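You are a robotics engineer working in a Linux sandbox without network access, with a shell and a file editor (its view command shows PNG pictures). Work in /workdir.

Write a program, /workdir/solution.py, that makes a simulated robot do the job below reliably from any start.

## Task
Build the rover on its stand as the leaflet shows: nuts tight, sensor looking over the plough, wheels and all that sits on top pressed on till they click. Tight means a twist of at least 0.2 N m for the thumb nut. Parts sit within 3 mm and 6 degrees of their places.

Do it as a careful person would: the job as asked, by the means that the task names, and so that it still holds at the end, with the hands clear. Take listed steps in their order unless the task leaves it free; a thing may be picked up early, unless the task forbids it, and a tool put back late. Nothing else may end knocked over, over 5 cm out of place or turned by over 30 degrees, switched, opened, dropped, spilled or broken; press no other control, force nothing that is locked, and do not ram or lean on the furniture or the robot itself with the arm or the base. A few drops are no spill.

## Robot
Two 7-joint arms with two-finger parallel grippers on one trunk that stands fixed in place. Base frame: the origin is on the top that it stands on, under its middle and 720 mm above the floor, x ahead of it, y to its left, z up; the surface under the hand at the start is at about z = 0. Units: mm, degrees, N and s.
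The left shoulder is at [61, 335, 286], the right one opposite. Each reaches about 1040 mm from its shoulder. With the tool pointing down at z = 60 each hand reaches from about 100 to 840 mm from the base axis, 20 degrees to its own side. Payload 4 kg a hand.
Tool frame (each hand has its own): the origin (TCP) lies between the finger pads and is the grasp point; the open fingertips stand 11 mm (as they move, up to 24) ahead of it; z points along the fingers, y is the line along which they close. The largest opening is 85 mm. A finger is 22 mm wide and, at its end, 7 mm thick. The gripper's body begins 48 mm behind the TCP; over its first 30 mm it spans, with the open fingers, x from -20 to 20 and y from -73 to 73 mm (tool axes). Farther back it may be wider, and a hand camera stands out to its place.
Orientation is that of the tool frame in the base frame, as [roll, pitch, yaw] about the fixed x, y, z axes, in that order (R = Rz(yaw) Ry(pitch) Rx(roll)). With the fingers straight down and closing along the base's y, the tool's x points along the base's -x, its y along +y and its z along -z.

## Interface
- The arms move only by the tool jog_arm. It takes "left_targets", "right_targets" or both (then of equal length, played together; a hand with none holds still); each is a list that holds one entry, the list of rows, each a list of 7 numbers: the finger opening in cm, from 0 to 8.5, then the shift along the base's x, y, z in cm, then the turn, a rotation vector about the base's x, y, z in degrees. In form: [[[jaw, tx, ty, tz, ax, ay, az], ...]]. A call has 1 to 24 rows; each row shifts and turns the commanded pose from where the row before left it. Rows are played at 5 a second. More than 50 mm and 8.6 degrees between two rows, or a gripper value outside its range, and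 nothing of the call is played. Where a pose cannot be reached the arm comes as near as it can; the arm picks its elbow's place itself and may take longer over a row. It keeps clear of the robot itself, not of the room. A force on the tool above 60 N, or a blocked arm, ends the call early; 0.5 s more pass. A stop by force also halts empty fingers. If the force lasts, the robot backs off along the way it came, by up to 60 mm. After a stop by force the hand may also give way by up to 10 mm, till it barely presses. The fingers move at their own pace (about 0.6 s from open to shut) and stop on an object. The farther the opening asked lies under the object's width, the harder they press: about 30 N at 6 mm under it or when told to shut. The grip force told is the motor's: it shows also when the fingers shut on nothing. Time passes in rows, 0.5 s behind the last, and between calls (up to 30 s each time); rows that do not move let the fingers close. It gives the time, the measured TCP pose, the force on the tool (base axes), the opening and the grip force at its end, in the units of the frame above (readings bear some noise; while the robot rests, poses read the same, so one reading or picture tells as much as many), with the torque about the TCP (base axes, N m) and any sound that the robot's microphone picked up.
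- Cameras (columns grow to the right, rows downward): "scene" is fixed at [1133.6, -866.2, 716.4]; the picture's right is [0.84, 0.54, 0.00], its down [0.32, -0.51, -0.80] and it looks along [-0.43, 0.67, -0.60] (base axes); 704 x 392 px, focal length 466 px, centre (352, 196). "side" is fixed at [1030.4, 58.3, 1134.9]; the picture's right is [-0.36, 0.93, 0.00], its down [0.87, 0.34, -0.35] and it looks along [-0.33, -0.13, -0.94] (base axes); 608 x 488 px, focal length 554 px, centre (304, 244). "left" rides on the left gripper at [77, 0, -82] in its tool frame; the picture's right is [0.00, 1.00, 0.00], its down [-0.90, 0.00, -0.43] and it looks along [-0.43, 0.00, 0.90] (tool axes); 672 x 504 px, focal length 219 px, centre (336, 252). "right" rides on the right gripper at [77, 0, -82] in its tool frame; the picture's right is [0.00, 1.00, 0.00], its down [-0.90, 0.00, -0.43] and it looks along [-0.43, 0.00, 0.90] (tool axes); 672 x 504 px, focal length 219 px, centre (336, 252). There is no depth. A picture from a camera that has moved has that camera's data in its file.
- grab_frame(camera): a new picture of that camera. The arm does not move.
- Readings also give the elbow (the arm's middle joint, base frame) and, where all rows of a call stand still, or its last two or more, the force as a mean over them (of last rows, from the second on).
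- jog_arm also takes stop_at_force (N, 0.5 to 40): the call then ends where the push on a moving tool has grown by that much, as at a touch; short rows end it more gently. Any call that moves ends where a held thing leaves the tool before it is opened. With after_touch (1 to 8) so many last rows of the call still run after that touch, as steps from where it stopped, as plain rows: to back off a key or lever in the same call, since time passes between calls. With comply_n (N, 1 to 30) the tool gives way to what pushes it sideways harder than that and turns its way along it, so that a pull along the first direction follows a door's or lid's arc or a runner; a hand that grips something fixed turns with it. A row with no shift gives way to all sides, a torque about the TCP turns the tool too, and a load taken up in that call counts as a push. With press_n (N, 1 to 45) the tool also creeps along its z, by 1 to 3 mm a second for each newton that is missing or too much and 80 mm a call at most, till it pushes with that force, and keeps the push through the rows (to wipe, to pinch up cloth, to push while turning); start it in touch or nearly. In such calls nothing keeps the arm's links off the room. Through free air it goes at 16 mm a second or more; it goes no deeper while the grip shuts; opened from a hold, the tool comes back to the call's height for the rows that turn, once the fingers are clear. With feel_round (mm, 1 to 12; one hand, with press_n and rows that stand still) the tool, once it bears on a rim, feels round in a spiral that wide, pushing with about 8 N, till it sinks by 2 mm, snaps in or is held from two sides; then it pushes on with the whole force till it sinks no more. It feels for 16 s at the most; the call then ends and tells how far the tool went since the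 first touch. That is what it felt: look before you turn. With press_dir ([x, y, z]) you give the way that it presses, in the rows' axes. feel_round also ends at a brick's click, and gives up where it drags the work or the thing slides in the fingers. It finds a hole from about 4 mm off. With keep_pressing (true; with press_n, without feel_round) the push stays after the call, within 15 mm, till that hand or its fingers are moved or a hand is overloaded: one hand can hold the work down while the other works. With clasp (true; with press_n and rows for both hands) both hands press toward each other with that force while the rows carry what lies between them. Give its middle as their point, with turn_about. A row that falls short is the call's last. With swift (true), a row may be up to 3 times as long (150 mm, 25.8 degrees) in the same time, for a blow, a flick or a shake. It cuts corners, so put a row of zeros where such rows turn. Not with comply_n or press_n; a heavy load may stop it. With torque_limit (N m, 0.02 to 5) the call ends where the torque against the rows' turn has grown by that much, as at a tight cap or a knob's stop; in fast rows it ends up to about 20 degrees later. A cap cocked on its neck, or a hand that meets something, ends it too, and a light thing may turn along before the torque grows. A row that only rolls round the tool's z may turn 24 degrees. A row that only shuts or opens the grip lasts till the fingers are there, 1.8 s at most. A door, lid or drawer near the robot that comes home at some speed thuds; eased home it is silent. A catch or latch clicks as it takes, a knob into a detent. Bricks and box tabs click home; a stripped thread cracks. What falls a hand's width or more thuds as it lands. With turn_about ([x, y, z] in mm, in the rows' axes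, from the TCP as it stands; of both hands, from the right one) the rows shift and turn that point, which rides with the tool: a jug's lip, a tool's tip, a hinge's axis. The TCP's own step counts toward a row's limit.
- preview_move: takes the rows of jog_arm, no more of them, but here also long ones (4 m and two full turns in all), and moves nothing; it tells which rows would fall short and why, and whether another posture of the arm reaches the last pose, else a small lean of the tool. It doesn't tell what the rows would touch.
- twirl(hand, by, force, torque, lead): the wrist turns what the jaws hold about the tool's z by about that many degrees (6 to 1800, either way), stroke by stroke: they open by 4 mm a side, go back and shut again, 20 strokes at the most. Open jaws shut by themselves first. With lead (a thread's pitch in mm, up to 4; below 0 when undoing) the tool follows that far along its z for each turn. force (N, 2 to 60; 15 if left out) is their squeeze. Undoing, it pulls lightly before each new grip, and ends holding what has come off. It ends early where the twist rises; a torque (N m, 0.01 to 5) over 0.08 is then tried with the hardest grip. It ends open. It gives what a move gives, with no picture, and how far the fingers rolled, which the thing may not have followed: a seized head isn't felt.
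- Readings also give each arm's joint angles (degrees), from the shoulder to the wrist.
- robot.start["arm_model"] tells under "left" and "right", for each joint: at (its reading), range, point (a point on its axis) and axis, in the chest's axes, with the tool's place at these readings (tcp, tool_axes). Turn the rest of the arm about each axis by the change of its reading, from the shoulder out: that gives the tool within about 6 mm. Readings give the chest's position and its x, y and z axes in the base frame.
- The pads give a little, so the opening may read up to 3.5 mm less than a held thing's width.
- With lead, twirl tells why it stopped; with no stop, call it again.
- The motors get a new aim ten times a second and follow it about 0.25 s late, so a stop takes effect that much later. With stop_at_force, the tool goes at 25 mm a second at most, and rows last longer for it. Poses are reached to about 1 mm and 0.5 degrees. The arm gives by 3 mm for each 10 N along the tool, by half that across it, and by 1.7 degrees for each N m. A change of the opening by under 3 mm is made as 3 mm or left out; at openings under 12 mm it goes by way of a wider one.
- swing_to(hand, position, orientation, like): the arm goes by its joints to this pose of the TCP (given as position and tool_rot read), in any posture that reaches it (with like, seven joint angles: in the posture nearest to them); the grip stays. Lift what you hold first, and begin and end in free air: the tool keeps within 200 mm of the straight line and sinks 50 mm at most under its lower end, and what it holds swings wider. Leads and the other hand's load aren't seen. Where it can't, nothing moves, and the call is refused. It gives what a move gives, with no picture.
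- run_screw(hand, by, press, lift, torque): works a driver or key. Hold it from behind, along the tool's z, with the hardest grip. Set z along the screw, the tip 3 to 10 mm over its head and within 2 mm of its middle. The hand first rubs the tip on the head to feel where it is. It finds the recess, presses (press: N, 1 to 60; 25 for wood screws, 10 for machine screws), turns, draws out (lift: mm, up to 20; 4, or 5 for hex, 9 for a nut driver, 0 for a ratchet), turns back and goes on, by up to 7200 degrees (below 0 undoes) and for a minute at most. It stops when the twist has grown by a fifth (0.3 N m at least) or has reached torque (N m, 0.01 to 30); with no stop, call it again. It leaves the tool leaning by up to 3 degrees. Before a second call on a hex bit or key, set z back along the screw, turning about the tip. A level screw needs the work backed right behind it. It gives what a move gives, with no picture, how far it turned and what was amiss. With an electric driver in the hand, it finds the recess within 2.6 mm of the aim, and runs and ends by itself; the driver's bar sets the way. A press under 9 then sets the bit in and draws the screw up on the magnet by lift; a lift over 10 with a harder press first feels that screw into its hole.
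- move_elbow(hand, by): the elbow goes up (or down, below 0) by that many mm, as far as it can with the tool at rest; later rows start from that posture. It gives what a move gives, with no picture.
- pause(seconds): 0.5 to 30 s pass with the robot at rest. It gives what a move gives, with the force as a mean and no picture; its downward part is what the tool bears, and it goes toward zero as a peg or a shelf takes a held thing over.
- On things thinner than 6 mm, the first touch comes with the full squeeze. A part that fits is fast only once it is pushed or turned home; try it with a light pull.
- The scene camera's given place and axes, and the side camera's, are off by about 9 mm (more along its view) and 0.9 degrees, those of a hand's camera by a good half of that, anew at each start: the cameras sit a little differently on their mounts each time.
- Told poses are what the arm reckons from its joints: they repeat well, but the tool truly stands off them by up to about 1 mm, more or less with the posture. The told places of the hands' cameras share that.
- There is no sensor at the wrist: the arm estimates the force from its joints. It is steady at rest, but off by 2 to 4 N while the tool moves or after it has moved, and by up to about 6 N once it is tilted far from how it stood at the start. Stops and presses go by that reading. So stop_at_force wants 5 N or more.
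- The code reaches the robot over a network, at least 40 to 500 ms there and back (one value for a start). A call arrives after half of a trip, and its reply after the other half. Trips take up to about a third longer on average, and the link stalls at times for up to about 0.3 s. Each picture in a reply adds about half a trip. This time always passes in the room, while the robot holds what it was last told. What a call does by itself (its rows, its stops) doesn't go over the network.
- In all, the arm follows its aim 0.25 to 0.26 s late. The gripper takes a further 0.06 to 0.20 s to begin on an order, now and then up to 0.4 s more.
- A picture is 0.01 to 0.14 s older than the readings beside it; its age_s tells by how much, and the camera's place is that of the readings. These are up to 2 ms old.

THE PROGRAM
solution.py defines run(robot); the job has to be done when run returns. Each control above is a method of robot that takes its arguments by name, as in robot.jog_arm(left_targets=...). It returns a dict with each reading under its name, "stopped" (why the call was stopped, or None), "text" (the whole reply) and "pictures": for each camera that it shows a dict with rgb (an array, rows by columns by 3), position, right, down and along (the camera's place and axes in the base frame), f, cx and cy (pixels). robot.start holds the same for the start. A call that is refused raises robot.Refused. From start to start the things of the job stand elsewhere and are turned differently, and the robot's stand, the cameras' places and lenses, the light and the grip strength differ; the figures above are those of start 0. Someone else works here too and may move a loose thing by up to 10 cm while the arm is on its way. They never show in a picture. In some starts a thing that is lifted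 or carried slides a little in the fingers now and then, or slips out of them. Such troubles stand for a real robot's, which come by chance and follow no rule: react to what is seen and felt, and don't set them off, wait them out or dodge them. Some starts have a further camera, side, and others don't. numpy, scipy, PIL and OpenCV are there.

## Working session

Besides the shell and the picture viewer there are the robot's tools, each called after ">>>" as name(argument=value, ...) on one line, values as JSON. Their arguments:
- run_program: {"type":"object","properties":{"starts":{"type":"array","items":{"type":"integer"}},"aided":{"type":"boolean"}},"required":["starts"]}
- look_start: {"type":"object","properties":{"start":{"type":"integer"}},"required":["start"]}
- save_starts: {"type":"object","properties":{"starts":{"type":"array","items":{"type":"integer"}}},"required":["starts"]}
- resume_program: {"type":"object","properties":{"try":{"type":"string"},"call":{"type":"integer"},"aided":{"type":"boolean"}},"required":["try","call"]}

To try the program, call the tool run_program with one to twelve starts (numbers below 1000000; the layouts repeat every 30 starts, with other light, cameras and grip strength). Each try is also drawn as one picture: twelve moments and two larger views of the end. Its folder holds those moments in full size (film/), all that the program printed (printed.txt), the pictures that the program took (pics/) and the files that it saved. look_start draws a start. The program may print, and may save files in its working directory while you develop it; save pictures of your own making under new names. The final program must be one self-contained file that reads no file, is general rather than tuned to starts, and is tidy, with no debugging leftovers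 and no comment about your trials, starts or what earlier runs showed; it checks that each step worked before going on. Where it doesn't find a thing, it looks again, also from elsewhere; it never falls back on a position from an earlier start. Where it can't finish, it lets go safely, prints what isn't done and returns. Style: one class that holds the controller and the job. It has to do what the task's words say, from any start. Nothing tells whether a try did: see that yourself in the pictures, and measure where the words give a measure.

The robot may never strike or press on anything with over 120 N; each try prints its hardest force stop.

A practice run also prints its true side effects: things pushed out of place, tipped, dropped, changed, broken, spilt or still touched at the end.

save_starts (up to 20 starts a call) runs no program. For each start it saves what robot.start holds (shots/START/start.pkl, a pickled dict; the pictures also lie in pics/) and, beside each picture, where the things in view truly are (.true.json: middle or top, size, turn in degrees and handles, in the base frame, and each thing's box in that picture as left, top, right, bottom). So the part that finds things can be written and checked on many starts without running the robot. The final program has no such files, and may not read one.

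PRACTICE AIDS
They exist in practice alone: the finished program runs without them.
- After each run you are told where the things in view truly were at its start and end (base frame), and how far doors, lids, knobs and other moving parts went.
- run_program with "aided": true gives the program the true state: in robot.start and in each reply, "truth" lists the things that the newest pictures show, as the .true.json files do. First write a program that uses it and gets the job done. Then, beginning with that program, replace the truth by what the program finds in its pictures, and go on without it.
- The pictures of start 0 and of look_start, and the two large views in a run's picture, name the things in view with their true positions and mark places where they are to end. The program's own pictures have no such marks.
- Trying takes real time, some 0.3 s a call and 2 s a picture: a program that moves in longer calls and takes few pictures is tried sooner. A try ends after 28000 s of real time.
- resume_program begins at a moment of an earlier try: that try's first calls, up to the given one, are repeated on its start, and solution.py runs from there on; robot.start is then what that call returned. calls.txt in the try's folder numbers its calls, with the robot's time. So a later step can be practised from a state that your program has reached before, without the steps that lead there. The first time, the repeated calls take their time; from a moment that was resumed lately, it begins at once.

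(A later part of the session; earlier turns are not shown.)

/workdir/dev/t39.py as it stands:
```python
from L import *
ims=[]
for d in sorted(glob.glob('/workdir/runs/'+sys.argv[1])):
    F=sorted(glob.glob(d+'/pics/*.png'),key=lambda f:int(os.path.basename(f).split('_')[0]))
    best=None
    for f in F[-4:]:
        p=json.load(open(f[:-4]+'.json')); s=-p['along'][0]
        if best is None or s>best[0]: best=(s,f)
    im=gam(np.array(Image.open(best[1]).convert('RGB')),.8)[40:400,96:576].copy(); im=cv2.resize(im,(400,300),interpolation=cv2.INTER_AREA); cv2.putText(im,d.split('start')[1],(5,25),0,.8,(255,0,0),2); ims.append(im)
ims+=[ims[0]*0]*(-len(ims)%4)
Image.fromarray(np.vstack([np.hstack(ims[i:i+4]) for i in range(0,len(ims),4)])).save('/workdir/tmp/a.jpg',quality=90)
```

```bash
cd /workdir/dev && python t39.py '028*' && cd .. && cat src/s1_geometry.py src/s2_parts.py
```

```text
"""Builds the rover on its stand, step by step as the leaflet shows.

Every thing is modelled as a few coloured convex prisms. The hand cameras find the things by
their colours and measure them by their edges; a planner picks the hand and the grip that suit
both the place where a part lies and its seat. Units are mm, degrees and N; poses are 4 x 4.
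"""
from contextlib import suppress
from functools import lru_cache
from itertools import product
from types import SimpleNamespace as Record

import cv2
import numpy as np
from numpy.linalg import inv, norm
from scipy.optimize import least_squares
from scipy.spatial.distance import cdist
from scipy.spatial.transform import Rotation

# ---------------------------------------------------------------------------------- geometry

UP = np.array([0.0, 0.0, 1.0])
SIDES = (-1, 1)
BLACK, PALE, BLUE, RED, GREEN, YELLOW, METAL, ANY = range(8)


def altered(record, **changes):
    return Record(**{**vars(record), **changes})


def pose(at=(0, 0, 0), **turns):
    """The frame at a place, turned about its own axes in the order given."""
    frame = np.eye(4)
    for axis, angle in turns.items():
        i, j = ("xyz".index(axis) + np.array([1, 2])) % 3
        c, s = np.cos(np.radians(angle)), np.sin(np.radians(angle))
        frame[:, [i, j]] = frame[:, [i, j]] @ [[c, -s], [s, c]]
    frame[:3, 3] = at
    return frame


def motion(steps):
    """The pose for a shift and a rotation vector, or the poses for an array of them."""
    frames = np.tile(np.eye(4), (*steps.shape[:-1], 1, 1))
    turn = Rotation.from_rotvec(steps[..., 3:6].reshape(-1, 3), degrees=True)
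    frames[..., :3, :3] = turn.as_matrix().reshape(*steps.shape[:-1], 3, 3)
    frames[..., :3, 3] = steps[..., :3]
    return frames


def shifted(frame, shift):
    return pose(shift) @ frame


def turned(frame, turn):
    """The pose, turned on the spot by a rotation vector."""
    return motion(np.r_[frame[:3, 3], turn]) @ shifted(frame, -frame[:3, 3])


def turn_of(frame):
    return Rotation.from_matrix(frame[:3, :3]).as_rotvec(degrees=True)


def angle_between(a, b):
    return np.degrees(np.arccos(np.clip(a @ b, -1, 1)))


def carry(frame, points):
    return np.asarray(points, float) @ frame[:3, :3].T + frame[:3, 3]


def unit(vectors):
    return vectors / np.maximum(norm(vectors, axis=-1, keepdims=True), 1e-9)


def span(extent):
    return (-extent, extent) if np.isscalar(extent) else extent


def prism(colour, section, extent, axis=2, smooth=False, solid=True, edged=True):
    """A convex section drawn out along an axis; one that isn't solid only marks its far rim."""
    corners = np.array([np.roll([a, b, c], axis + 1) for c in span(extent) for a, b in section])
    return Record(colour=colour, corners=corners * 1.0, smooth=smooth, solid=solid, edged=edged)


def box(colour, x, y, z, **options):
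    (x0, x1), (y0, y1) = span(x), span(y)
    return prism(colour, [(x0, y0), (x1, y0), (x1, y1), (x0, y1)], z, **options)


def rod(colour, radius, extent, at=(0, 0), **options):
    count = 8 if radius < 5 else 14 if radius < 10 else 24
    angles = (np.arange(count) + 0.5) * 2 * np.pi / count
    radius *= np.pi / count / np.sin(np.pi / count)
    section = np.c_[np.cos(angles), np.sin(angles)] * radius + at
    return prism(colour, section, extent, smooth=True, **options)


def hole(radius, level, at=(0, 0), facing=1, axis=2):
    return rod(ANY, radius, (level - facing, level), at, axis=axis, solid=False)


def faces_of(corners):
    """The outward planes of a prism: its sides, then its two ends."""
    count = len(corners) // 2
    axis, rim = corners[count] - corners[0], corners[:count]
    normals = unit(np.vstack([np.cross(np.roll(rim, -1, 0) - rim, axis), axis, axis]))
    origins = np.vstack([rim, corners[0], corners[count]])
    normals *= np.sign(((origins - corners.mean(0)) * normals).sum(1))[:, None]
    return np.c_[normals, -(normals * origins).sum(1)]


def bulk_of(prisms):
    """What the tests for touching and hiding need of some prisms."""
    faces = [faces_of(p.corners) for p in prisms if p.solid]
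    corners = np.vstack([p.corners for p in prisms])
    middle = (corners.min(0) + corners.max(0)) / 2
    return Record(prisms=prisms, walls=np.vstack(faces), corners=corners, middle=middle,
                  firsts=np.cumsum([0] + [len(f) for f in faces[:-1]]),
                  radius=norm(corners - middle, axis=1).max())


def distance_to(shape, points):
    """How far points lie outside a shape; inside it is below zero."""
    heights = shape.walls[:, :3] @ points.T + shape.walls[:, 3:]
    return np.min([part.max(0) for part in np.split(heights, shape.firsts[1:])], 0)


def hidden_by(shape, eye, points):
    start = (shape.walls[:, :3] @ eye + shape.walls[:, 3] + 0.05).astype("f4")
    end = (points @ shape.walls[:, :3].T + shape.walls[:, 3] + 0.05).astype("f4")
    with np.errstate(all="ignore"):
        crossing = start / (start - end)
    enters = np.where(start > 0, np.where(end > 0, 2, crossing), 0)
    leaves = np.where((start <= 0) & (end > 0), crossing, 1)
    return (np.maximum.reduceat(enters, shape.firsts, 1)
            < np.minimum.reduceat(leaves, shape.firsts, 1)).any(1)


def skin_of(corners, spacing):
    """Points all over a prism, and the number of the face that each lies on."""
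    count = len(corners) // 2
    ends = [list(range(count)), list(range(count, 2 * count))]
    sides = [[i, (i + 1) % count, (i + 1) % count + count, i + count] for i in range(count)]
    points, faces = [], []
    for face, ring in enumerate(sides + ends):
        for k in range(1, len(ring) - 1):
            origin = corners[ring[0]]
            legs = corners[ring[k:k + 2]] - origin
            share = norm(np.cross(*legs)) / 2 / spacing ** 2
            number = int(share + len(points) * 0.618 % 1)
            mix = (np.arange(number)[:, None] + len(faces) + 1) * [0.7549, 0.5698] % 1
            points.append(origin + np.where(mix.sum(1, keepdims=True) > 1, 1 - mix, mix) @ legs)
            faces += [face] * number
    return np.vstack(points), faces


def shape_of(prisms, spacing=2.5):
    """Prisms with their edges and with coloured points on their outside."""
    shape = bulk_of(prisms)
    planes, edges, skin = np.empty((0, 4)), [], []
    for p in prisms:
        n, first, faces = len(p.corners) // 2, len(planes), faces_of(p.corners)
        planes = np.vstack([planes, faces])
        for i in range(n if p.edged else 0):
            j = (i + 1) % n
            kinds = [(i + n, j + n, i, n + 1, True), (i, j, i, n, True),
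                     (j, j + n, i, j, not p.smooth)]
            for a, b, f, g, sharp in kinds if p.solid else [(i + n, j + n, n + 1, n + 1, True)]:
                edges.append((p.corners[a], p.corners[b] - p.corners[a],
                              (first + f, first + g), sharp))
        if p.solid:
            points, on = skin_of(p.corners, spacing)
            skin.append(np.c_[points, faces[on, :3], np.full(len(on), p.colour)])
    skin = np.vstack(skin)
    skin = skin[distance_to(shape, skin[:, :3] + 0.2 * skin[:, 3:6]) > 0.1]
    shape.points, shape.normals, shape.colours = skin[:, :3], skin[:, 3:6], skin[:, 6].astype(int)
    shape.starts, shape.runs, shape.between, shape.sharp = map(np.array, zip(*edges))
    shape.planes = planes
    cloud = np.vstack([shape.corners, shape.points])
    shape.cloud = cloud[np.unique(cloud // (2 * spacing), axis=0, return_index=True)[1]]
    return shape


# ------------------------------------------------------------------------------------ things


def chassis_prisms():
    """The chassis on its stand: origin on the table, x to the front."""
    prisms = [box(PALE, 109.6, 61.7, (26.6, 30.6)), box(ANY, 110, 45, (0, 26), edged=False),
              rod(BLACK, 7.9, (30.6, 50.1), (-98.1, 0)), hole(3.2, 50.1, (-98.1, 0)),
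              box(BLACK, (90.4, 106), 15.7, (30.6, 50.1))]
    for s in SIDES:
        prisms += [box(BLACK, (s * 45, s * 79), 4.7, (30.6, 48.2)),
                   rod(METAL, 3, (48.2, 75), (s * 62, 0)),
                   box(BLACK, 25.7, (s * 45.1, s * 47.8), (30.6, 42.4)),
                   box(METAL, 40, (s * 58.4, s * 62), (30.6, 42.2)),
                   rod(METAL, 6.1, (30.6, 34.7), (98.1, s * 44.1)),
                   rod(METAL, 3, (34.7, 46.1), (98.1, s * 44.1)),
                   box(ANY, 21.9, (s * 62.5, s * 66), (0, 31.8), edged=False),
                   box(ANY, (s * 110.2, s * 114.4), 29.9, (0, 31.8), edged=False)]
    for s, t in product(SIDES, SIDES):
        prisms += [box(BLACK, (s * 23.1, s * 25.7), (t * 16.3, t * 45.1), (30.6, 42.4)),
                   rod(METAL, 4.5, (30.6, 66.4), (s * 16, t * 53.1)),
                   rod(METAL, 3, (66.4, 73.1), (s * 16, t * 53.1))]
        for side in SIDES:
            cradle, wall = s * 62 + side * np.array([[13.1, 17.5], [5.9, 22]])
            prisms += [box(BLACK, cradle, (t * 4.7, t * 12.9), (30.6, 44.4)),
                       box(BLACK, cradle, (t * 48.1, t * 58.2), (30.6, 44.4)),
                       box(METAL, wall, (t * 58.2, t * 62), (30.6, 47.7))]
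    return prisms


def clamp_prisms():
    legs = [box(BLUE, (s * 12.9, s * 17), (t * 18.6, t * 44), (0, 10.5))
            for s, t in product(SIDES, SIDES)]
    return [box(BLUE, 17, 44, (10.3, 17.9)), hole(3.8, 17.9)] + legs


def deck_prisms():
    prisms = [box(BLUE, 27.2, 61, (0, 6.2))]
    for s in SIDES:
        prisms += [box(BLACK, (s * 23.8, s * 27.6), 40.8, (6.2, 14.2)),
                   box(BLACK, 27.6, (s * 36.6, s * 40.8), (6.2, 14.2))]
        prisms += [hole(4, level, (s * 16, t * 53.4), facing)
                   for t in SIDES for level, facing in ((6.2, 1), (0, -1))]
    return prisms


def plough_prisms():
    prisms = [box(PALE, 1.9, 58.6, (0, 34.4))]
    for s in SIDES:
        wing = [(-1.9, s * 58.6), (1.9, s * 58.2), (13.3, s * 83.2), (9.9, s * 84.8)]
        prisms += [prism(PALE, wing, (0, 34.4)),
                   box(PALE, (-28.3, -1.5), (s * 34.9, s * 52.9), (14.9, 22.4)),
                   hole(3.4, 22.4, (-18.8, s * 44)), hole(3.4, 14.9, (-18.8, s * 44), -1)]
    return prisms


SHAPES = {
    "chassis": shape_of(chassis_prisms()),
    "leaflet": shape_of([prism(PALE, [(3, 0), (276, -158), (3, -158)], 210, axis=1)], 7),
    "motor": shape_of([rod(BLACK, 12.2, (-25.6, -20.1), axis=1),
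                       rod(METAL, 12.2, (-20.1, 4.8), axis=1),
                       rod(YELLOW, 12.3, (4.8, 25.6), axis=1), rod(ANY, 3.5, (25.6, 31.4), axis=1),
                       rod(METAL, 2, (31.4, 46), axis=1)], 2),
    "clamp": shape_of(clamp_prisms()),
    "nut": shape_of([rod(BLACK, 13.5, (4.9, 14.8)), rod(METAL, 7, (0, 4.9)),
                     hole(3.4, 14.8), hole(3.4, 0, facing=-1)], 1.5),
    "wheel": shape_of([rod(BLACK, 28.8, 10.3, axis=1), rod(PALE, 22.3, 11, axis=1),
                       rod(BLUE, 7.6, (11, 12), axis=1), hole(3.4, -11, facing=-1, axis=1)]),
    "battery": shape_of([box(YELLOW, 21.7, 43.6, (0.5, 25.4)), box(PALE, 16, 35.4, (25.4, 26.3))]),
    "deck": shape_of(deck_prisms()),
    "controller": shape_of([box(GREEN, 22.8, 35.7, (0, 24.3)),
                            box(ANY, (-4.6, 17), (-4.8, 30.4), (24.3, 24.6))]),
    "plough": shape_of(plough_prisms()),
    "mast": shape_of([rod(BLACK, 6.8, (23.3, 49.5)), rod(PALE, 2.1, (49.5, 124)),
                      rod(ANY, 2.8, (8, 23.3), edged=False),
                      prism(RED, [(2, 92), (2, 121.6), (44, 107.5)], 0.6, axis=0)], 1.5),
    "sensor": shape_of([box(RED, 6.7, 21.6, (15.7, 38)), box(ANY, 1.4, 10, (1, 15.7))]
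                       + [rod(METAL, 7.7, (6.7, 14), (s * 12, 26.8), axis=0) for s in SIDES], 2),
    "motor rack": shape_of([box(PALE, 30, 27, (0, 4))]
                           + [box(PALE, (s * 13, s * 16), (t * 18, t * 24), (4, 14))
                              for s, t in product(SIDES, SIDES)]),
    "wheel rack": shape_of([box(PALE, 40, 18, (0, 4)), box(PALE, 24, 12, (4, 10)),
                            box(PALE, 16, 16, (4, 16))]),
    "mast rack": shape_of([box(PALE, (-19, 63), 26, (0, 22.4))]),
    "plough rack": shape_of([box(PALE, (-8, 14), 85, (0, 3.5)), box(PALE, (-30, -8), 54, (0, 18))]
                            + [rod(ANY, 3, (18, 26), (-18.8, s * 44), edged=False) for s in SIDES]),
}
UPRIGHT, OVER, ON_SIDE, ON_END = pose(), pose(y=180), pose(y=90), pose(x=90)
REVERSES = {"plough": pose((0, 0, 34.4), x=180), "sensor": pose(z=180), "mast": pose(z=180)}
ASKEW = (0, -15, 15, -30, 30, -42, 42)


def turns(axis, count):
    return [pose(**{axis: 360 * k / count}) for k in range(count)]


def hold(at, width, bite, cost=0, skews=(0,), **closing):
    """A place to grip a part: the fingers close along the x of a frame there.

    The fingertips reach past that place by the bite. Fingers that come askew by one of the
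    skews turn a part that lies lengthwise square to themselves as they close.
    """
    return Record(frame=pose(at, **closing), width=width, bite=bite, cost=cost, skews=skews)


def part(seats, entry, holds, rests, alike=(UPRIGHT,), way=-UP, clicks=True, lifts=(),
         marked=False, slack=0, tipping=None, snug=False, swivels=()):
    """How a kind of part is handled.

    seats: its poses on the chassis.
    way, entry: the direction in its own frame and the length of the move that puts it there.
    rests: the ways in which it can lie, the handiest first.
    tipping: by a rest's number, attitudes from which it tips into that rest.
    lifts: how far off the table it may also stand upright, as in a rack.
    alike: the turns that leave it the same; marked: those turns change its look.
    slack: the length of its thread, by which a push leaves it over its seat.
    snug: along its y the seat fits it more closely than the cameras can tell.
    swivels: other headings in which it can stand loosely in its seat.
    """
    return Record(seats=seats, entry=entry, holds=holds, rests=rests, alike=np.array(alike),
                  way=np.array(way, float), clicks=clicks, lifts=lifts, marked=marked,
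                  slack=slack, tipping=tipping or {}, snug=snug, swivels=list(swivels),
                  fast=clicks or slack > 0)


def on_axles(y):
    return [pose((62 * s, y * t, 42.3), z=90 - 90 * t) for s, t in product(SIDES, SIDES)]


# In the order of the leaflet's steps.
PARTS = {
    "motor": part(on_axles(32.2), 18,
                  [hold((0, y, 0), 25, bite, abs(y) / 3 + 9 - bite)
                   for y in (0, -8, 8) for bite in (9, 5)] + [hold((0, 10, 0), 71.6, 7, 14, z=90)],
                  [UPRIGHT, ON_END], turns("y", 24), clicks=False, lifts=[4], snug=True),
    "clamp": part([pose((62 * s, 0, 45)) for s in SIDES], 20,
                  [hold((0, y, 14), 34, 9, abs(y) / 8, (0,) if y else ASKEW)
                   for y in (0, -22, 22, -38, 38)]
                  + [hold((8, 30 * s, 9), 18, 9, 8, y=90) for s in SIDES],
                  [UPRIGHT, ON_END, ON_SIDE, OVER], turns("z", 2), clicks=False,
                  tipping={0: [pose(y=40), pose(x=64)]}),
    "nut": part([pose((62 * s, 0, 63)) for s in SIDES], 12,
                [hold((0, 0, 10), 28, 5.5), hold((0, 0, 7.4), 14.8, 7, 10, y=90)],
                [UPRIGHT, pose(y=37), ON_SIDE, OVER], turns("z", 12), clicks=False, slack=6),
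    "wheel": part(on_axles(73.9), 15, [hold((0, 3, 0), 57.6, 11), hold((0, 3, 0), 57.6, 5, 3)],
                  [UPRIGHT, ON_END, pose(x=-90)], turns("y", 24), way=(0, -1, 0), lifts=[4.5]),
    "battery": part([pose((0, 0, 30.6))], 12,
                    [hold((0, y, 20), 44, bite, abs(y) / 5 + (7 - bite) / 2)
                     for y in (0, -28, 28) for bite in (6, 3.5)]
                    + [hold((0, 0, 16), 44, 8, 1, ASKEW), hold((8, 0, 13), 26, 4, 8, y=90)],
                    [UPRIGHT, ON_END, ON_SIDE, OVER], turns("z", 2), clicks=False,
                    tipping={0: [pose(y=45), pose(x=64)]}),
    "deck": part([pose((0, 0, 66.4))], 7,
                 [hold((0, y, 8), 55, 5, abs(y) / 8, (0,) if y else ASKEW)
                  for y in (0, -22, 22, -45, 45)] + [hold((18, 0, 7), 14, 4, 8, y=90)],
                 [UPRIGHT, pose(y=86), OVER], turns("z", 2),
                 tipping={0: [pose(y=45), pose(x=64), pose(x=78)]}),
    "controller": part([pose((0, 0, 72.3))], 8,
                       [hold((0, y, 17), 46, 6, abs(y) / 6, (0,) if y else ASKEW)
                        for y in (0, -22, 22)]
                       + [hold((0, 0, 17), 72, 6, 4, z=90), hold((8, 0, 12), 24, 4, 8, y=90)],
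                       [UPRIGHT, ON_END, ON_SIDE, OVER], turns("z", 2), marked=True,
                       tipping={0: [pose(y=45)]}),
    "plough": part([pose((116.9, 0, 19.7))], 12,
                   [hold((0, 0, 27), 4, 8), hold((0, 0, 31), 4, 3.4, 1),
                    hold((0, 0, 17.2), 34.4, 6, 10, y=90)]
                   + [hold((0, 27 * s, 29), 4, 5, 6) for s in SIDES]
                   + [hold((-16, 44 * s, 19), 18, 7, 10, z=90) for s in SIDES],
                   [pose(y=angle) for angle in (-34, -90, 90, -154)], lifts=[0, 3.5],
                   tipping={0: [UPRIGHT, pose(y=-65)], 2: [pose(y=145)]}),
    "sensor": part([pose((98.1, 0, 36.2))], 15,
                   [hold((3, 0, 28), 44, 7, z=90), hold((0, 0, 27), 44, 7, 1, z=90),
                    hold((3.6, 0, 29), 20.6, 6, 3), hold((0, 0, 19.5), 37, 5, 8, y=90)],
                   [pose(y=55.5), pose(y=-90), ON_SIDE, ON_END, pose(x=-90), pose(y=154), OVER],
                   lifts=[0], tipping={0: [pose(y=33), pose(y=10)]}),
    "mast": part([pose((-98.1, 0, 27))], 18,
                 [hold((0, 0, 72), 4, 11), hold((0, 0, 39), 13.6, 8, 1),
                  hold((0, 0, 39), 13.6, 8, 2, z=90), hold((0, 0, 72), 4, 11, 4, z=90)],
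                 [pose(y=94), pose(y=-94)], lifts=[8], swivels=turns("z", 12)[1:]),
}


def fingertip(opening):
    """How far the fingertips stand ahead of the TCP."""
    return np.sqrt(57.15 ** 2 - (opening / 2 - 5.7) ** 2) - 32.9


@lru_cache(maxsize=None)
def gripper(opening):
    """The hand with its camera and wrist, in the tool frame."""
    y, tip = opening / 2, fingertip(opening)
    prisms = [rod(ANY, 46, (-310, -80)), box(ANY, (30, 104), 27, (-150, -70)),
              prism(ANY, [(-48, -16), (-48, 16), (-80, 40), (-80, -40)], 38, axis=1)]
    for s in SIDES:
        pad = [(y, tip), (y + 7, tip), (y + 8, tip - 38), (y, tip - 38)]
        back = [(y + 7, tip - 4), (y + 14, tip - 4), (y + 18, tip - 30), (y + 7, tip - 30)]
        knuckle = [(y + 7, tip - 14), (y + 14, tip - 16), (y + 31, tip - 48), (y + 2, tip - 48)]
        links = [(y + 3, tip - 42), (y + 31, tip - 50), (max(y + 31, 63), tip - 100), (10, -78)]
        prisms += [prism(ANY, np.array(section) * [s, 1], half, axis=0)
                   for section, half in ((pad, 11), (back, 7.5), (knuckle, 13), (links, 20))]
    return bulk_of(prisms)
```

View /workdir/tmp/a.jpg

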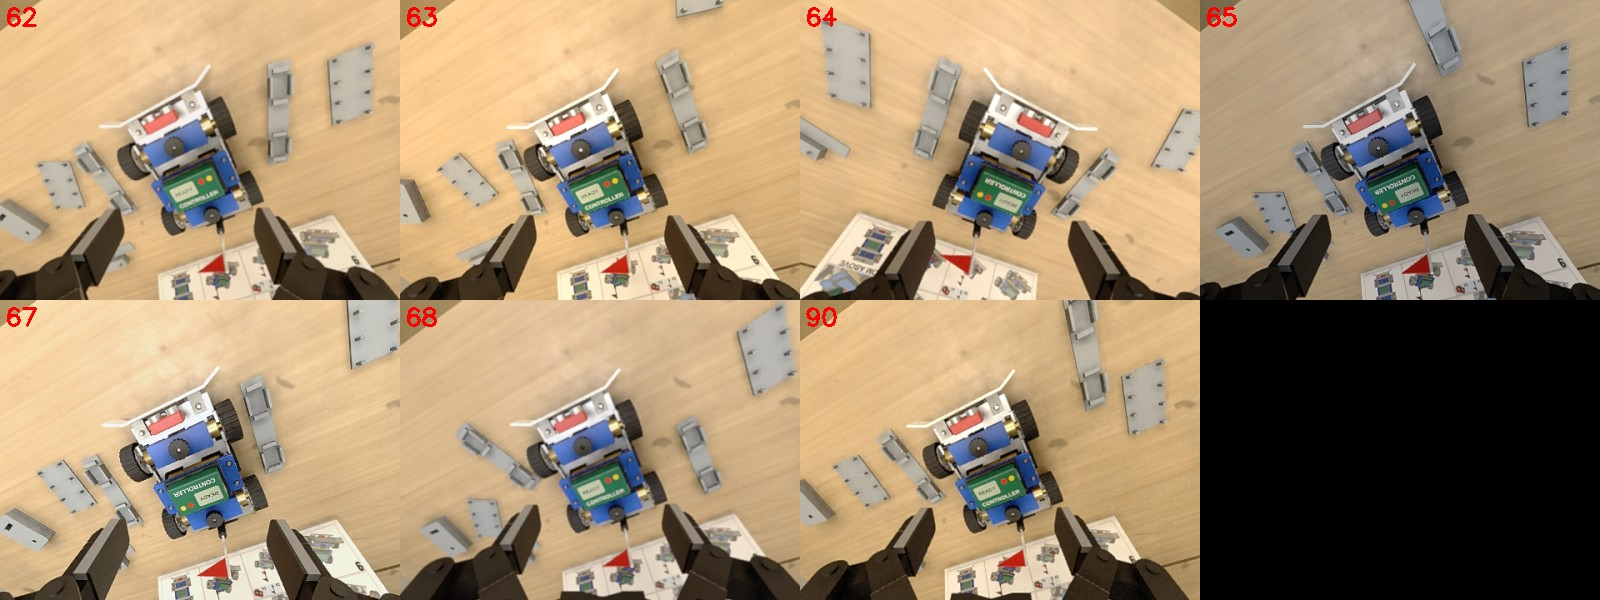

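```bash
cd /workdir && cat src/s3_vision.py src/s4_search.py | head -c 29500
```

```text
# ------------------------------------------------------------------------------------ vision


def view_of(picture, mount=np.eye(4), tool=None, opening=None):
    """A picture with its camera's pose; a hand camera's fingers are marked as blind."""
    told = pose(picture["position"])
    axes = np.transpose([picture[name] for name in ("right", "down", "along")])
    told[:3, :3] = Rotation.from_matrix(axes).as_matrix()
    image = cv2.GaussianBlur(np.asarray(picture["rgb"], "f4"), (0, 0), 0.6)
    view = Record(image=image, told=told, pose=told @ mount, focal=picture["f"],
                  centre=np.array([picture["cx"], picture["cy"]]) - 0.5,
                  open=np.ones(image.shape[:2], "u1"), screens=[], tints=[])
    if tool is not None:
        blot(view, view.open, gripper(round(opening)).prisms[2:], tool, 2)
    bench = np.array(list(product(range(300, 900, 10), range(-600, 600, 10), [0])))
    pixels = project(view, bench)
    wood = sample(image, pixels[sample(view.open, pixels) > 0])
    wood = wood[(wood[:, 0] > wood[:, 1]) & (wood[:, 1] > 1.1 * wood[:, 2])]
    view.wood = np.median(wood if len(wood) > 20 else image.reshape(-1, 3), 0)
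    return view


def project(view, points):
    seen = (points - view.pose[:3, 3]) @ view.pose[:3, :3]
    return view.focal * seen[..., :2] / np.maximum(seen[..., 2:], 1) + view.centre


def sample(image, pixels):
    """The picture's values at any array of places; zero outside of it."""
    flat = pixels.reshape(-1, 2).astype("f4")
    grid = np.pad(flat, ((0, 512 - len(flat) % 512), (0, 0))).reshape(-1, 512, 2)
    values = cv2.remap(image, grid, None, cv2.INTER_LINEAR).reshape(-1, *image.shape[2:])
    return values[:len(flat)].reshape(pixels.shape[:-1] + image.shape[2:])


def blot(view, mask, prisms, frame, border):
    """Clears the part of a mask that some prisms cover."""
    for p in prisms:
        outline = cv2.convexHull(project(view, carry(frame, p.corners)).round().astype("i4"))
        cv2.fillConvexPoly(mask, outline, 0)
        if border:
            cv2.polylines(mask, [outline], True, 0, 2 * border)


def without(view, things, border=1):
    """The view, blind also where these things stand."""
    mask = view.open.copy()
    for thing in things:
        blot(view, mask, SHAPES[thing.kind].prisms, thing.pose, border)
    return altered(view, open=mask)


def unexplained(view, things, kept):
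    """The view with only a share kept of the colours that these things account for."""
    tints = tints_of(view).copy()
    for colour in range(ANY):
        mask = np.ones_like(view.open)
        for thing in things:
            blot(view, mask, [p for p in SHAPES[thing.kind].prisms if colour in (p.colour, METAL)
                              or colour <= PALE and p.colour >= METAL], thing.pose, 1)
        tints[..., colour] = tints[..., colour] * np.maximum(mask, kept)
    return altered(view, tints=[tints])


def in_sight(view, shape, frame, points):
    """Which points of a shape are hidden neither by itself nor by the view's screens."""
    shown = sample(view.open, project(view, carry(frame, points))) > 0
    for screen, place in [(shape, frame)] + [(SHAPES[s.kind], s.pose) for s in view.screens]:
        apart = norm(carry(place, screen.middle) - carry(frame, shape.middle))
        if apart < shape.radius + screen.radius + 60:
            shown[shown] = ~hidden_by(screen, carry(inv(place), view.pose[:3, 3]),
                                      carry(inv(place) @ frame, points[shown]))
    return shown


def outline_of(shape, frame, view):
    """Points on the edges that the view shows of a shape, and the edges' directions."""
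    eye = carry(inv(frame), view.pose[:3, 3])
    facing = (shape.planes[:, :3] @ eye + shape.planes[:, 3] > 0)[shape.between]
    edges = np.flatnonzero((facing[:, 0] != facing[:, 1]) | (facing[:, 0] & shape.sharp))
    ends = np.cumsum(norm(shape.runs[edges], axis=1))
    marks = np.arange(0.5, ends[-1], max(1.5, ends[-1] / 1200))
    index = np.searchsorted(ends, marks)
    directions = unit(shape.runs[edges[index]])
    points = (shape.starts + shape.runs)[edges[index]] - (ends[index] - marks)[:, None] * directions
    shown = in_sight(view, shape, frame, points)
    return points[shown], directions[shown]


def match_edges(view, frame, points, directions, reach):
    """For points on a shape's edges, where the picture has an edge within reach (pixels)."""
    pixels = project(view, carry(frame, points))
    along = unit(project(view, carry(frame, points + 0.1 * directions)) - pixels)
    across = along[:, ::-1] * [1, -1]
    steps = np.arange(-reach - 1, reach + 1.01, 0.5)
    lines = pixels[:, None] + steps[:, None] * across[:, None]
    left, middle, right = (sample(view.image, lines + k * along[:, None]) / view.wood
                           for k in (-1, 0, 1))
    profile = (left + middle + right) / 3
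    slope = norm(profile[:, 2:] - profile[:, :-2], axis=2)
    before, peak, after = slope[:, :-2], slope[:, 1:-1], slope[:, 2:]
    is_edge = (peak >= before) & (peak > after) & (peak > norm(left - right, axis=2)[:, 2:-2])
    is_edge &= sample(view.open, lines[:, 2:-2]) > 0
    merit = is_edge * np.sqrt(peak) * np.exp(-(steps[2:-2] / reach) ** 2)
    best = np.arange(len(points)), merit.argmax(1)
    bend = np.minimum(before - 2 * peak + after, -1e-6)
    offsets = steps[2:-2][best[1]] + (is_edge * 0.25 * (before - after) / bend)[best]
    return Record(view=view, points=points, across=across, offsets=offsets,
                  strength=np.sqrt(np.minimum(peak, 0.4)),
                  pixels=pixels + offsets[:, None] * across,
                  weights=is_edge[best] * np.clip((peak[best] - 0.03) / 0.1, 0, 1))


def misses(match, frame, view=None):
    """By how many pixels the edges of a shape at this pose miss the picture's."""
    pixels = project(view or match.view, carry(frame, match.points))
    return ((pixels - match.pixels) * match.across).sum(1)


def best_step(matches, slopes, freedom):
    """Of many steps within the freedom, the one that lays a shape's edges on the strongest."""
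    strength = np.vstack([m.strength for m in matches])
    picks, width = np.arange(0, len(strength), len(strength) // 700 + 1), strength.shape[1]
    rng, steps = np.random.default_rng(0), np.zeros((1, 6))
    for spread in (1, 0.4, 0.15):
        jumps = rng.uniform(-spread, spread, (900, 6)) * freedom
        steps = np.vstack([steps, np.resize(steps, (900, 6)) + jumps])
        columns = np.round(2 * steps @ slopes[:, picks]).astype(int) + width // 2
        merits = strength[picks, columns.clip(0, width - 1)] * (columns >= 0) * (columns < width)
        steps = steps[np.argsort(-merits.sum(1))[:15]]
    return steps[0]


def fit(shape, frame, views, freedom, reaches=(9, 2.5, 2, 1.5), axes=np.eye(4)):
    """Moves a shape till its edges meet the pictures'; gives its pose and the share that do.

    freedom is how far it may be off along and about the axes.
    """
    pivot = axes.copy()
    pivot[:3, 3] = carry(frame, shape.middle)
    rest, step, stiffness = inv(pivot) @ frame, np.zeros(6), 4 / (np.square(freedom) + 1e-6)
    for reach in reaches:
        matches = [match_edges(v, frame, *outline_of(shape, frame, v), reach) for v in views]
        weights = np.concatenate([m.weights for m in matches])
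        trials = [pivot @ motion(step + nudge) @ rest for nudge in 0.01 * np.eye(7, 6)]
        errors = np.array([np.concatenate([misses(m, t) for m in matches]) for t in trials])
        slopes = (errors[:6] - errors[6]) * 100
        change = best_step(matches, slopes, freedom) if reach > 5 else np.zeros(6)
        for scale in () if reach > 5 else (reach, reach / 2, reach / 3):
            weighted = slopes * weights / (1 + ((errors[6] + change @ slopes) / scale) ** 2) ** 2
            change = -np.linalg.solve(weighted @ slopes.T + np.diag(stiffness),
                                      weighted @ errors[6] + stiffness * step)
        step += change
        frame = pivot @ motion(step) @ rest
    met = np.minimum(3 * weights, 1) * np.exp(-((errors[6] + change @ slopes) / 0.9) ** 2)
    return frame, met.sum() / (len(met) + 10)


def ramp(value, zero, one):
    return np.clip((value - zero) / (one - zero), 0, 1)


def tints_of(view):
    """For each pixel, how much it looks like each colour, with the table's wood as reference."""
    if not view.tints:
        r, g, b = cv2.split(np.log((view.image + 6) / (view.wood + 6)))
        light, red, blue = (r + g + b) / 3, r - g, b - g
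        plain = ramp(red, 0.25, 0.12) * ramp(red, -0.5, -0.35) * ramp(blue, 0.7, 0.55)
        grey = plain * ramp(blue - red, 0.08, 0.22)
        black = plain * ramp(light - 0.4 * grey, -0.55, -0.9) * ramp(blue, -0.3, -0.05)
        view.tints.append(np.uint8(255 * np.dstack([
            np.maximum(black, ramp(light, -1.2, -1.8)), grey * ramp(light, -0.9, -0.5),
            ramp(blue, 0.35, 0.6), ramp(red, 0.15, 0.35) * ramp(blue + 0.5 * red, 0, 0.2),
            ramp(red, -0.2, -0.35) * ramp(blue, 0.35, 0.2),
            ramp(blue - 0.25 * light, -0.1, -0.3) * ramp(abs(red), 0.3, 0.2),
            np.maximum(grey, ramp(abs(light), 0.2, 0.5)), np.ones_like(light)])))
    return view.tints[0]


CELL, CEILING, NEAREST = 3.0, 129, 290
DOUBTFUL, FAIR, SURE, CERTAIN = 0.25, 0.33, 0.42, 0.55


def colour_space(views, middle, reach):
    """For each cell over a piece of the table, how much the views agree on each colour there."""
    low = np.r_[middle[:2] - reach, 0]
    counts = (np.r_[2 * (middle - low)[:2], CEILING] / CELL).astype(int)
    layers, shares = [], np.zeros((*counts[::-1], 8), "u1")
    for view in views:
        rows, columns = np.indices(view.open.shape)
        rays = unit(np.dstack([columns - view.centre[0], rows - view.centre[1],
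                               np.full(rows.shape, view.focal)]))
        steepness = np.maximum(-rays @ view.pose[2, :3], 0) * min(1, 300 / view.pose[2, 3])
        lens = np.c_[np.eye(3, 2) * view.focal, [*view.centre, 1]]
        weighted = tints_of(view) * (view.open * steepness ** 2).astype("f4")[..., None]
        layers.append((lens @ (inv(view.pose) @ pose(low))[:3] * [CELL, CELL, CELL, 1],
                       [half.astype("u1") for half in np.dsplit(weighted, 2)]))
    for level in range(counts[2]):
        sums = np.zeros((2, counts[1], counts[0], 4), "f4")
        for (camera, halves), k in product(layers, range(2)):
            plane = np.c_[camera[:, :2], camera[:, 2] * level + camera[:, 3]]
            sums[k] += cv2.warpPerspective(halves[k], plane, counts[:2].tolist(),
                                           flags=cv2.INTER_LINEAR | cv2.WARP_INVERSE_MAP)
        shares[level] = np.dstack(sums * (255 / (sums[1, :, :, 3:] + 25)))
    bare = (shares[0, :, :, :METAL].max(2) < 100) & (shares[0, :, :, ANY] > 80)
    table = np.zeros_like(bare)
    rows, columns = (np.flatnonzero(bare.mean(axis) > 0.1) for axis in (1, 0))
    if len(rows) and len(columns):
        table[rows[0]:rows[-1], columns[0]:columns[-1]] = True
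    table &= low[0] + CELL * np.arange(counts[0]) > NEAREST
    return Record(shares=shares, low=low, counts=counts, table=table)


def probes_of(shape, chance):
    """Points just inside and well outside of a shape's skin, picked by their chance."""
    chance = chance * (shape.colours != ANY)
    chance /= np.sqrt(np.bincount(shape.colours, chance) + 1e-9)[shape.colours]
    picks = np.searchsorted(np.cumsum(chance), np.arange(1, 131) * 0.618034 % 1 * chance.sum())
    outside = shape.points[picks] + 8 * shape.normals[picks]
    outside += 3 * unit(outside - shape.middle)
    free = distance_to(shape, outside) > 5
    every = np.r_[picks, picks[free]]
    return Record(points=np.vstack([shape.points[picks] - shape.normals[picks], outside[free]]),
                  colours=shape.colours[every], normals=shape.normals[every],
                  weights=np.r_[np.full(130, 1 / 130), np.full(free.sum(), -0.7 / free.sum())])


def likely_poses(shape, space, frames, count):
    """Slides the shape over the table in each of these attitudes; gives the best matches."""
    nx, ny, nz = space.counts
    strides, shares, found = np.array([8, 8 * nx, 8 * nx * ny]), space.shares.ravel(), []
    colours = np.setdiff1d(shape.colours, [ANY, METAL])
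    coloured = np.max([space.shares[..., c].max(0) for c in colours], 0) > 90
    rows, columns = np.nonzero(cv2.dilate(coloured.astype("u1"), np.ones((7, 7))) * space.table)
    for frame in frames:
        frame = pose(-carry(frame, shape.middle) * [1, 1, 0]) @ frame
        probes = probes_of(shape, np.clip(shape.normals @ frame[2, :3] + 0.35, 0, 1)
                           * (carry(frame, shape.points)[:, 2] < CEILING))
        cells, weights = np.round(carry(frame, probes.points) / CELL).astype(int), probes.weights
        cells[:, 2] = np.clip(cells[:, 2], 0, nz - 1)
        (x0, y0, _), (x1, y1, _) = -cells.min(0), space.counts - cells.max(0)
        inside = (columns >= x0) & (columns < x1) & (rows >= y0) & (rows < y1)
        places, offsets = (8 * (rows * nx + columns))[inside], cells @ strides + probes.colours
        few = np.r_[:14, 130:140]
        places = places[np.argsort(-weights[few] @ shares[offsets[few, None] + places])[:1200]]
        merits = weights @ shares[offsets[:, None] + places] / 255
        shifts = space.low + CELL * np.c_[places // 8 % nx, places // 8 // nx, 0 * places]
        for _ in range(count if len(places) else 0):
            best = merits.argmax()
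            found.append((merits[best], pose(shifts[best]) @ frame))
            merits[norm(shifts - shifts[best], axis=1) < 25] = -1
    return found


def colour_match(shape, frame, views):
    """The share of a shape's visible skin that has its colour in the views."""
    picks = np.flatnonzero(shape.colours != ANY)[::len(shape.points) // 400]
    right, shown = np.zeros(ANY), np.zeros(ANY)
    for view in views:
        seen = in_sight(view, shape, frame, shape.points[picks])
        tints = sample(tints_of(view), project(view, carry(frame, shape.points[picks])))
        tints = tints[np.arange(len(picks)), shape.colours[picks]] / 255
        right += np.bincount(shape.colours[picks], seen * tints, ANY)
        shown += np.bincount(shape.colours[picks], seen, ANY)
    return (right / np.sqrt(shown + 1)).sum() / (np.sqrt(shown).sum() + 1)


def middle_of(thing):
    return carry(thing.pose, SHAPES[thing.kind].middle)


def lowest(shape, frame):
    return carry(frame, shape.corners)[:, 2].min()


def resting(shape, attitude, lift=0):
    return shifted(attitude, (lift - lowest(shape, attitude)) * UP)


def overlap(thing, other):
    """The share of a thing that lies inside another."""
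    own, others = SHAPES[thing.kind], SHAPES[other.kind]
    if norm(middle_of(thing) - middle_of(other)) > own.radius + others.radius:
        return 0
    gaps = distance_to(others, carry(inv(other.pose) @ thing.pose, own.cloud))
    return np.mean(gaps < (-1 if other.kind == "chassis" else 1))


def nearest_views(views, point, count=4):
    showing = [v for v in views if sample(v.open, project(v, point[None]))[0]]
    return sorted(showing, key=lambda v: norm(v.pose[:3, 3] - point))[:count]


def cap_shown(frame, views):
    """How much the views speak for (or, below 0, against) a wheel's blue cap at a pose."""
    shape = SHAPES["wheel"]
    cap, votes = shape.points[shape.colours == BLUE] * [0.6, 1, 0.6], 0
    for view in views:
        facing = ramp(unit(carry(inv(frame), view.pose[:3, 3]))[1], 0.2, 0.6)
        blue = sample(tints_of(view), project(view, carry(frame, cap)))[:, BLUE] / 255
        votes += facing * np.mean((blue - 0.3) * in_sight(view, shape, frame, cap))
    return votes


def sighting(kind, frame, views, freedom, **options):
    """A thing as it is measured near a likely pose, with how well it matches (0 to 1)."""
    frame, edges = fit(SHAPES[kind], frame, views, freedom, **options)
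    reverse = frame @ pose(z=180)
    if kind == "wheel" and cap_shown(reverse, views) > cap_shown(frame, views) + 0.05:
        frame, edges = fit(SHAPES[kind], reverse, views, freedom, **options)
    colours = colour_match(SHAPES[kind], frame, views)
    return Record(kind=kind, pose=frame, edges=edges, match=edges * min(1, 0.2 + 1.2 * colours),
                  lost=False, studied=False)


def reverse_of(thing, views, margin=0.03):
    """A part that looks much the same the other way round, sighted so if that suits it better."""
    if thing.kind in REVERSES and thing.match > DOUBTFUL:
        rival = sighting(thing.kind, thing.pose @ REVERSES[thing.kind], views, (4, 4, 1, 1, 1, 5))
        if rival.match > thing.match + margin:
            return rival
    return None


def best_of(sightings):
    return max(sightings, key=lambda thing: thing.match)


def levelled(frame):
    """The pose, with an axis that is all but upright set upright."""
    axis = frame[:3, abs(frame[2, :3]).argmax()]
    lean = np.degrees(np.cross(axis * np.sign(axis[2]), UP))
    return turned(frame, lean) if norm(lean) < 4 else frame


def twist_between(kind, one, other):
    """The angle between poses of a thing, given the turns that leave its look the same."""
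    alike = PARTS[kind].alike if kind in PARTS and not PARTS[kind].marked else UPRIGHT[None]
    traces = np.einsum("...ij,kji->...k", one[:3, :3].T @ other[..., :3, :3], alike[:, :3, :3])
    return np.degrees(np.arccos(np.clip((traces.max(-1) - 1) / 2, -1, 1)))


def tilts_from_rests(kind, frame):
    """By how many degrees a part at a pose is tipped out of each of its rests."""
    ups = (frame @ PARTS[kind].alike)[:, 2, :3]
    return [angle_between(ups, rest[2, :3]).min() for rest in PARTS[kind].rests]


def nearest_rest(thing):
    return PARTS[thing.kind].rests[np.argmin(tilts_from_rests(thing.kind, thing.pose))]


@lru_cache(maxsize=None)
def attitudes(kind):
    """For each way in which a part can lie on the table or in its rack, its possible headings."""
    shape, traits, groups = SHAPES[kind], PARTS[kind], []
    headings = turns("z", 12 if shape.radius < 25 else 24 if shape.radius < 60 else 48)
    standing = [resting(shape, UPRIGHT, lift) for lift in traits.lifts]
    for rest in standing + [resting(shape, attitude) for attitude in traits.rests]:
        repeats = sum(twist_between(kind, rest, heading @ rest) < 1 for heading in headings)
        groups.append([heading @ rest for heading in headings[:len(headings) // repeats]])
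    return groups


def clashes(thing, others):
    return any(overlap(thing, other) + overlap(other, thing) > 0.25 for other in others)


def likeliest(sightings, known):
    """Of some sightings, the best that leave room for each other and for the known things."""
    found = []
    for thing in sorted(sightings, key=lambda t: -t.match):
        if thing.match > DOUBTFUL and not clashes(thing, known + found):
            found.append(altered(thing, pose=levelled(thing.pose)))
    return found


def search(kind, groups, space, views, known, count=1, freedom=(5, 5, 1, 2, 2, 9)):
    """Finds up to so many things of a kind that aren't among the known ones."""
    def near(things, reach):
        return [t for t in things if norm(middle_of(t) - middle_of(guess)) < reach]

    shape, tried, found, places = SHAPES[kind], [], [], 0
    guesses = [Record(kind=kind, pose=frame, merit=merit, rest=rest)
               for rest, frames in enumerate(groups)
               for merit, frame in likely_poses(shape, space, frames, count + 2) if merit > 0.08]
    for guess in sorted(guesses, key=lambda g: -g.merit):
        around = near(tried, shape.radius)
        rivals = [t for t in around if t.rest == guess.rest]
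        if around:
            share, most = (0.6, 4) if best_of(around).match > SURE else (0.5, 9)
            worth = guess.merit > share * around[0].merit and len(rivals) < most and all(
                twist_between(kind, t.pose, guess.pose) > 600 / shape.radius
                for t in near(rivals, 10))
        else:
            worth = places < 2 * count + 5 and sum(t.match > SURE for t in found) < count
        if not worth or clashes(guess, known):
            continue
        showing = nearest_views(views, middle_of(guess))
        if showing:
            places += not around
            seen = sighting(kind, guess.pose, showing, freedom)
            if seen.match > FAIR:
                seen = best_of([seen, sighting(kind, seen.pose, showing, np.divide(freedom, 2))])
            tried.append(altered(guess, **vars(reverse_of(seen, showing, 0) or seen)))
            found = likeliest(tried, known)
    return found[:count]


def cells_of(space, points):
    cells = np.round((points - space.low) / CELL).astype(int)
    return np.moveaxis(cells.clip(0, space.counts - 1), -1, 0)


def carry_by_each(frames, points):
    return points @ frames[:, :3, :3].swapaxes(1, 2) + frames[:, None, :3, 3]


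def colour_merits(probes, space, frames):
    """How well a shape's probes suit the colours, for each of many poses."""
    x, y, z = cells_of(space, carry_by_each(frames, probes.points))
    shares = space.shares[z, y, x, probes.colours] / 255
    upward = frames[:, 2, :3] @ probes.normals.T
    inner = np.clip(upward + 0.5, 0.05, 1) * (probes.weights > 0)
    outer = (1.05 - abs(upward)) * (probes.weights < 0)
    return np.average(shares ** 2, 1, inner) - 0.7 * np.average(shares ** 2, 1, outer)


def relief_of(space, things):
    """The least and the greatest height of the things around each cell of the table."""
    heights = np.zeros(space.table.shape, "f4")
    for thing in things:
        points = carry(thing.pose, SHAPES[thing.kind].points)
        x, y, _ = cells_of(space, points)
        np.maximum.at(heights, (y, x), points[:, 2])
    highest = cv2.dilate(heights, np.ones((3, 3)))
    return cv2.erode(highest, np.ones((5, 5))), highest


def tumbled_poses(kind, space, relief, count):
    """Different poses, in any attitude but borne by something, that suit the colours."""
    shape, rng = SHAPES[kind], np.random.default_rng(0)
    probes = probes_of(shape, np.ones(len(shape.points)))
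    frames = []
    for colour in np.setdiff1d(probes.colours, [METAL]):
        odds = np.cumsum((space.shares[..., colour] * space.table / 255) ** 6)
        cells = np.searchsorted(odds, rng.random(5000) * odds[-1])
        cells = np.transpose(np.unravel_index(cells, space.counts[::-1]))[:, ::-1]
        anchors = rng.choice(shape.points[shape.colours == colour], 5000)
        turn = Rotation.from_quat(rng.normal(size=(5000, 4)))
        frames.append(motion(np.c_[space.low + CELL * cells - turn.apply(anchors),
                                   turn.as_rotvec(degrees=True)]))
    frames, middle = np.vstack(frames), pose(shape.middle)
    for spread, survivors in ((6, 60), (5, 50), (4, 40), (3, 30), (2, 30), (1, 30), (0, count)):
        points = carry_by_each(frames, np.vstack([probes.points[:130], shape.corners[::2]]))
        x, y, _ = cells_of(space, points)
        sunk, afloat = ((points[..., 2] - heights[y, x]).min(1) for heights in relief)
        frames[:, 2, 3] -= np.minimum(sunk, 0) + np.maximum(afloat - 3, 0)
        merits, places, kept = colour_merits(probes, space, frames), frames @ middle[:, 3], []
        for _ in range(survivors):
            best = merits.argmax()
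            kept.append(frames[best])
            merits[(norm(places - places[best], axis=1) < shape.radius / 2 + 5)
                   & (twist_between(kind, frames[best], frames) < 30)] = -1
        steps = rng.normal(size=(survivors, 100, 6)) * np.repeat([1, 80 / shape.radius], 3)
        steps *= np.linspace(0, spread, 100)[:, None]
        frames = np.vstack(np.array(kept)[:, None] @ middle @ motion(steps) @ inv(middle))
    return kept


def search_tumbled(kind, space, relief, views, known):
    """Sightings of a part that may lean on something or lie on top of it, the best first."""
    def same(one, other):
        return norm((one - other) @ middle[:, 3]) < 8 and twist_between(kind, one, other) < 16

    def sightings(frames, shift):
        freedom = np.repeat([shift, 90 * shift / shape.radius], 3)
        for frame in frames:
            showing = nearest_views(views, carry(frame, shape.middle))
            seen = len(showing) > 1 and sighting(kind, frame, showing, freedom)
            if seen and lowest(shape, seen.pose) > -4 and not clashes(seen, known):
                yield seen

    shape, middle = SHAPES[kind], pose(SHAPES[kind].middle)
    tried = tumbled_poses(kind, space, relief, 20)
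    found = list(sightings(tried, 5))
    for _ in range(3 if found else 0):
        found.sort(key=lambda t: -t.match)
        found += sightings([t.pose for t in found[:5]], 3)
        start, count = best_of(found).pose @ middle, len(tried)
        for axis, angle in product("xyz", (180, 90, -90, 40, -40, 135, -135)):
            frame = start @ pose(**{axis: angle}) @ inv(middle)
            if not any(same(frame, other) for other in tried):
                tried.append(shifted(frame, max(0, -lowest(shape, frame)) * UP))
        found += sightings(tried[count:], 5)
    return sorted(found, key=lambda t: -t.match)


def mount_error(shape, frame, views):
    """How a hand camera sits off its told place, from several views of one standing thing."""
    def placed(x):
        return frame @ pose((x[6], x[7], 0), z=x[8])

    def mounted(view, x):
        return altered(view, pose=view.told @ motion(x))

    def errors(x):
        return np.concatenate([m.weights * misses(m, placed(x), mounted(m.view, x))
                               for m in matches] + [x[:6] * [1, 1, 0.5, 9, 9, 9]])

    x = np.zeros(9)
    for freedom, reach in (((14, 14, 14, 0.7, 0.7, 4), 14), ((8, 8, 6, 0.5, 0.5, 2), 9),
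                           ((3, 3, 3, 0.3, 0.3, 1), 3)):
        fits = [(view, *fit(shape, placed(x), [view], freedom, (reach, 3, 2, 1.5)))
                for view in views]
        bar = max([0.25] + [0.65 * share for _, _, share in fits])
        matches = [match_edges(view, seen, *outline_of(shape, seen, view), 1.5)
                   for view, seen, share in fits if share > bar]
        x = least_squares(errors, x, loss="soft_l1").x
        views = [mounted(view, x) for view in views]
    return motion(x) if len(matches) >= 4 else None


def find_chassis(views):
    """Roughly where the chassis stands, by its colours alone."""
    space = colour_space(views, np.array([600, 0, 0]), (330, 600))
    guesses = likely_poses(SHAPES["chassis"], space, turns("z", 90), 1)
    return max(guesses, key=lambda guess: guess[0])[1] if guesses else None


def find_leaflet(views, chassis):
    """The leaflet's easel behind the chassis, in a list."""
    shape = SHAPES["leaflet"]
    space = altered(colour_space(views, chassis.pose[:3, 3] - [270, 0, 0], (250, 400)), table=1)
    guesses = likely_poses(shape, space, [pose(z=angle) for angle in range(-30, 31, 3)], 1)
    rough = [sighting("leaflet", frame, views, (12, 12, 0, 0, 0, 4))
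             for _, frame in sorted(guesses, key=lambda guess: -guess[0])[:5]]
    slid = [sighting("leaflet", best_of(rough).pose @ pose((0, y, 0)), views, (6, 12, 0, 0, 0, 2))
            for y in range(-160, 161, 20) if rough]
    return sorted(slid, key=lambda t: -t.match * colour_match(shape, t.pose, views) ** 2)[:1]
```

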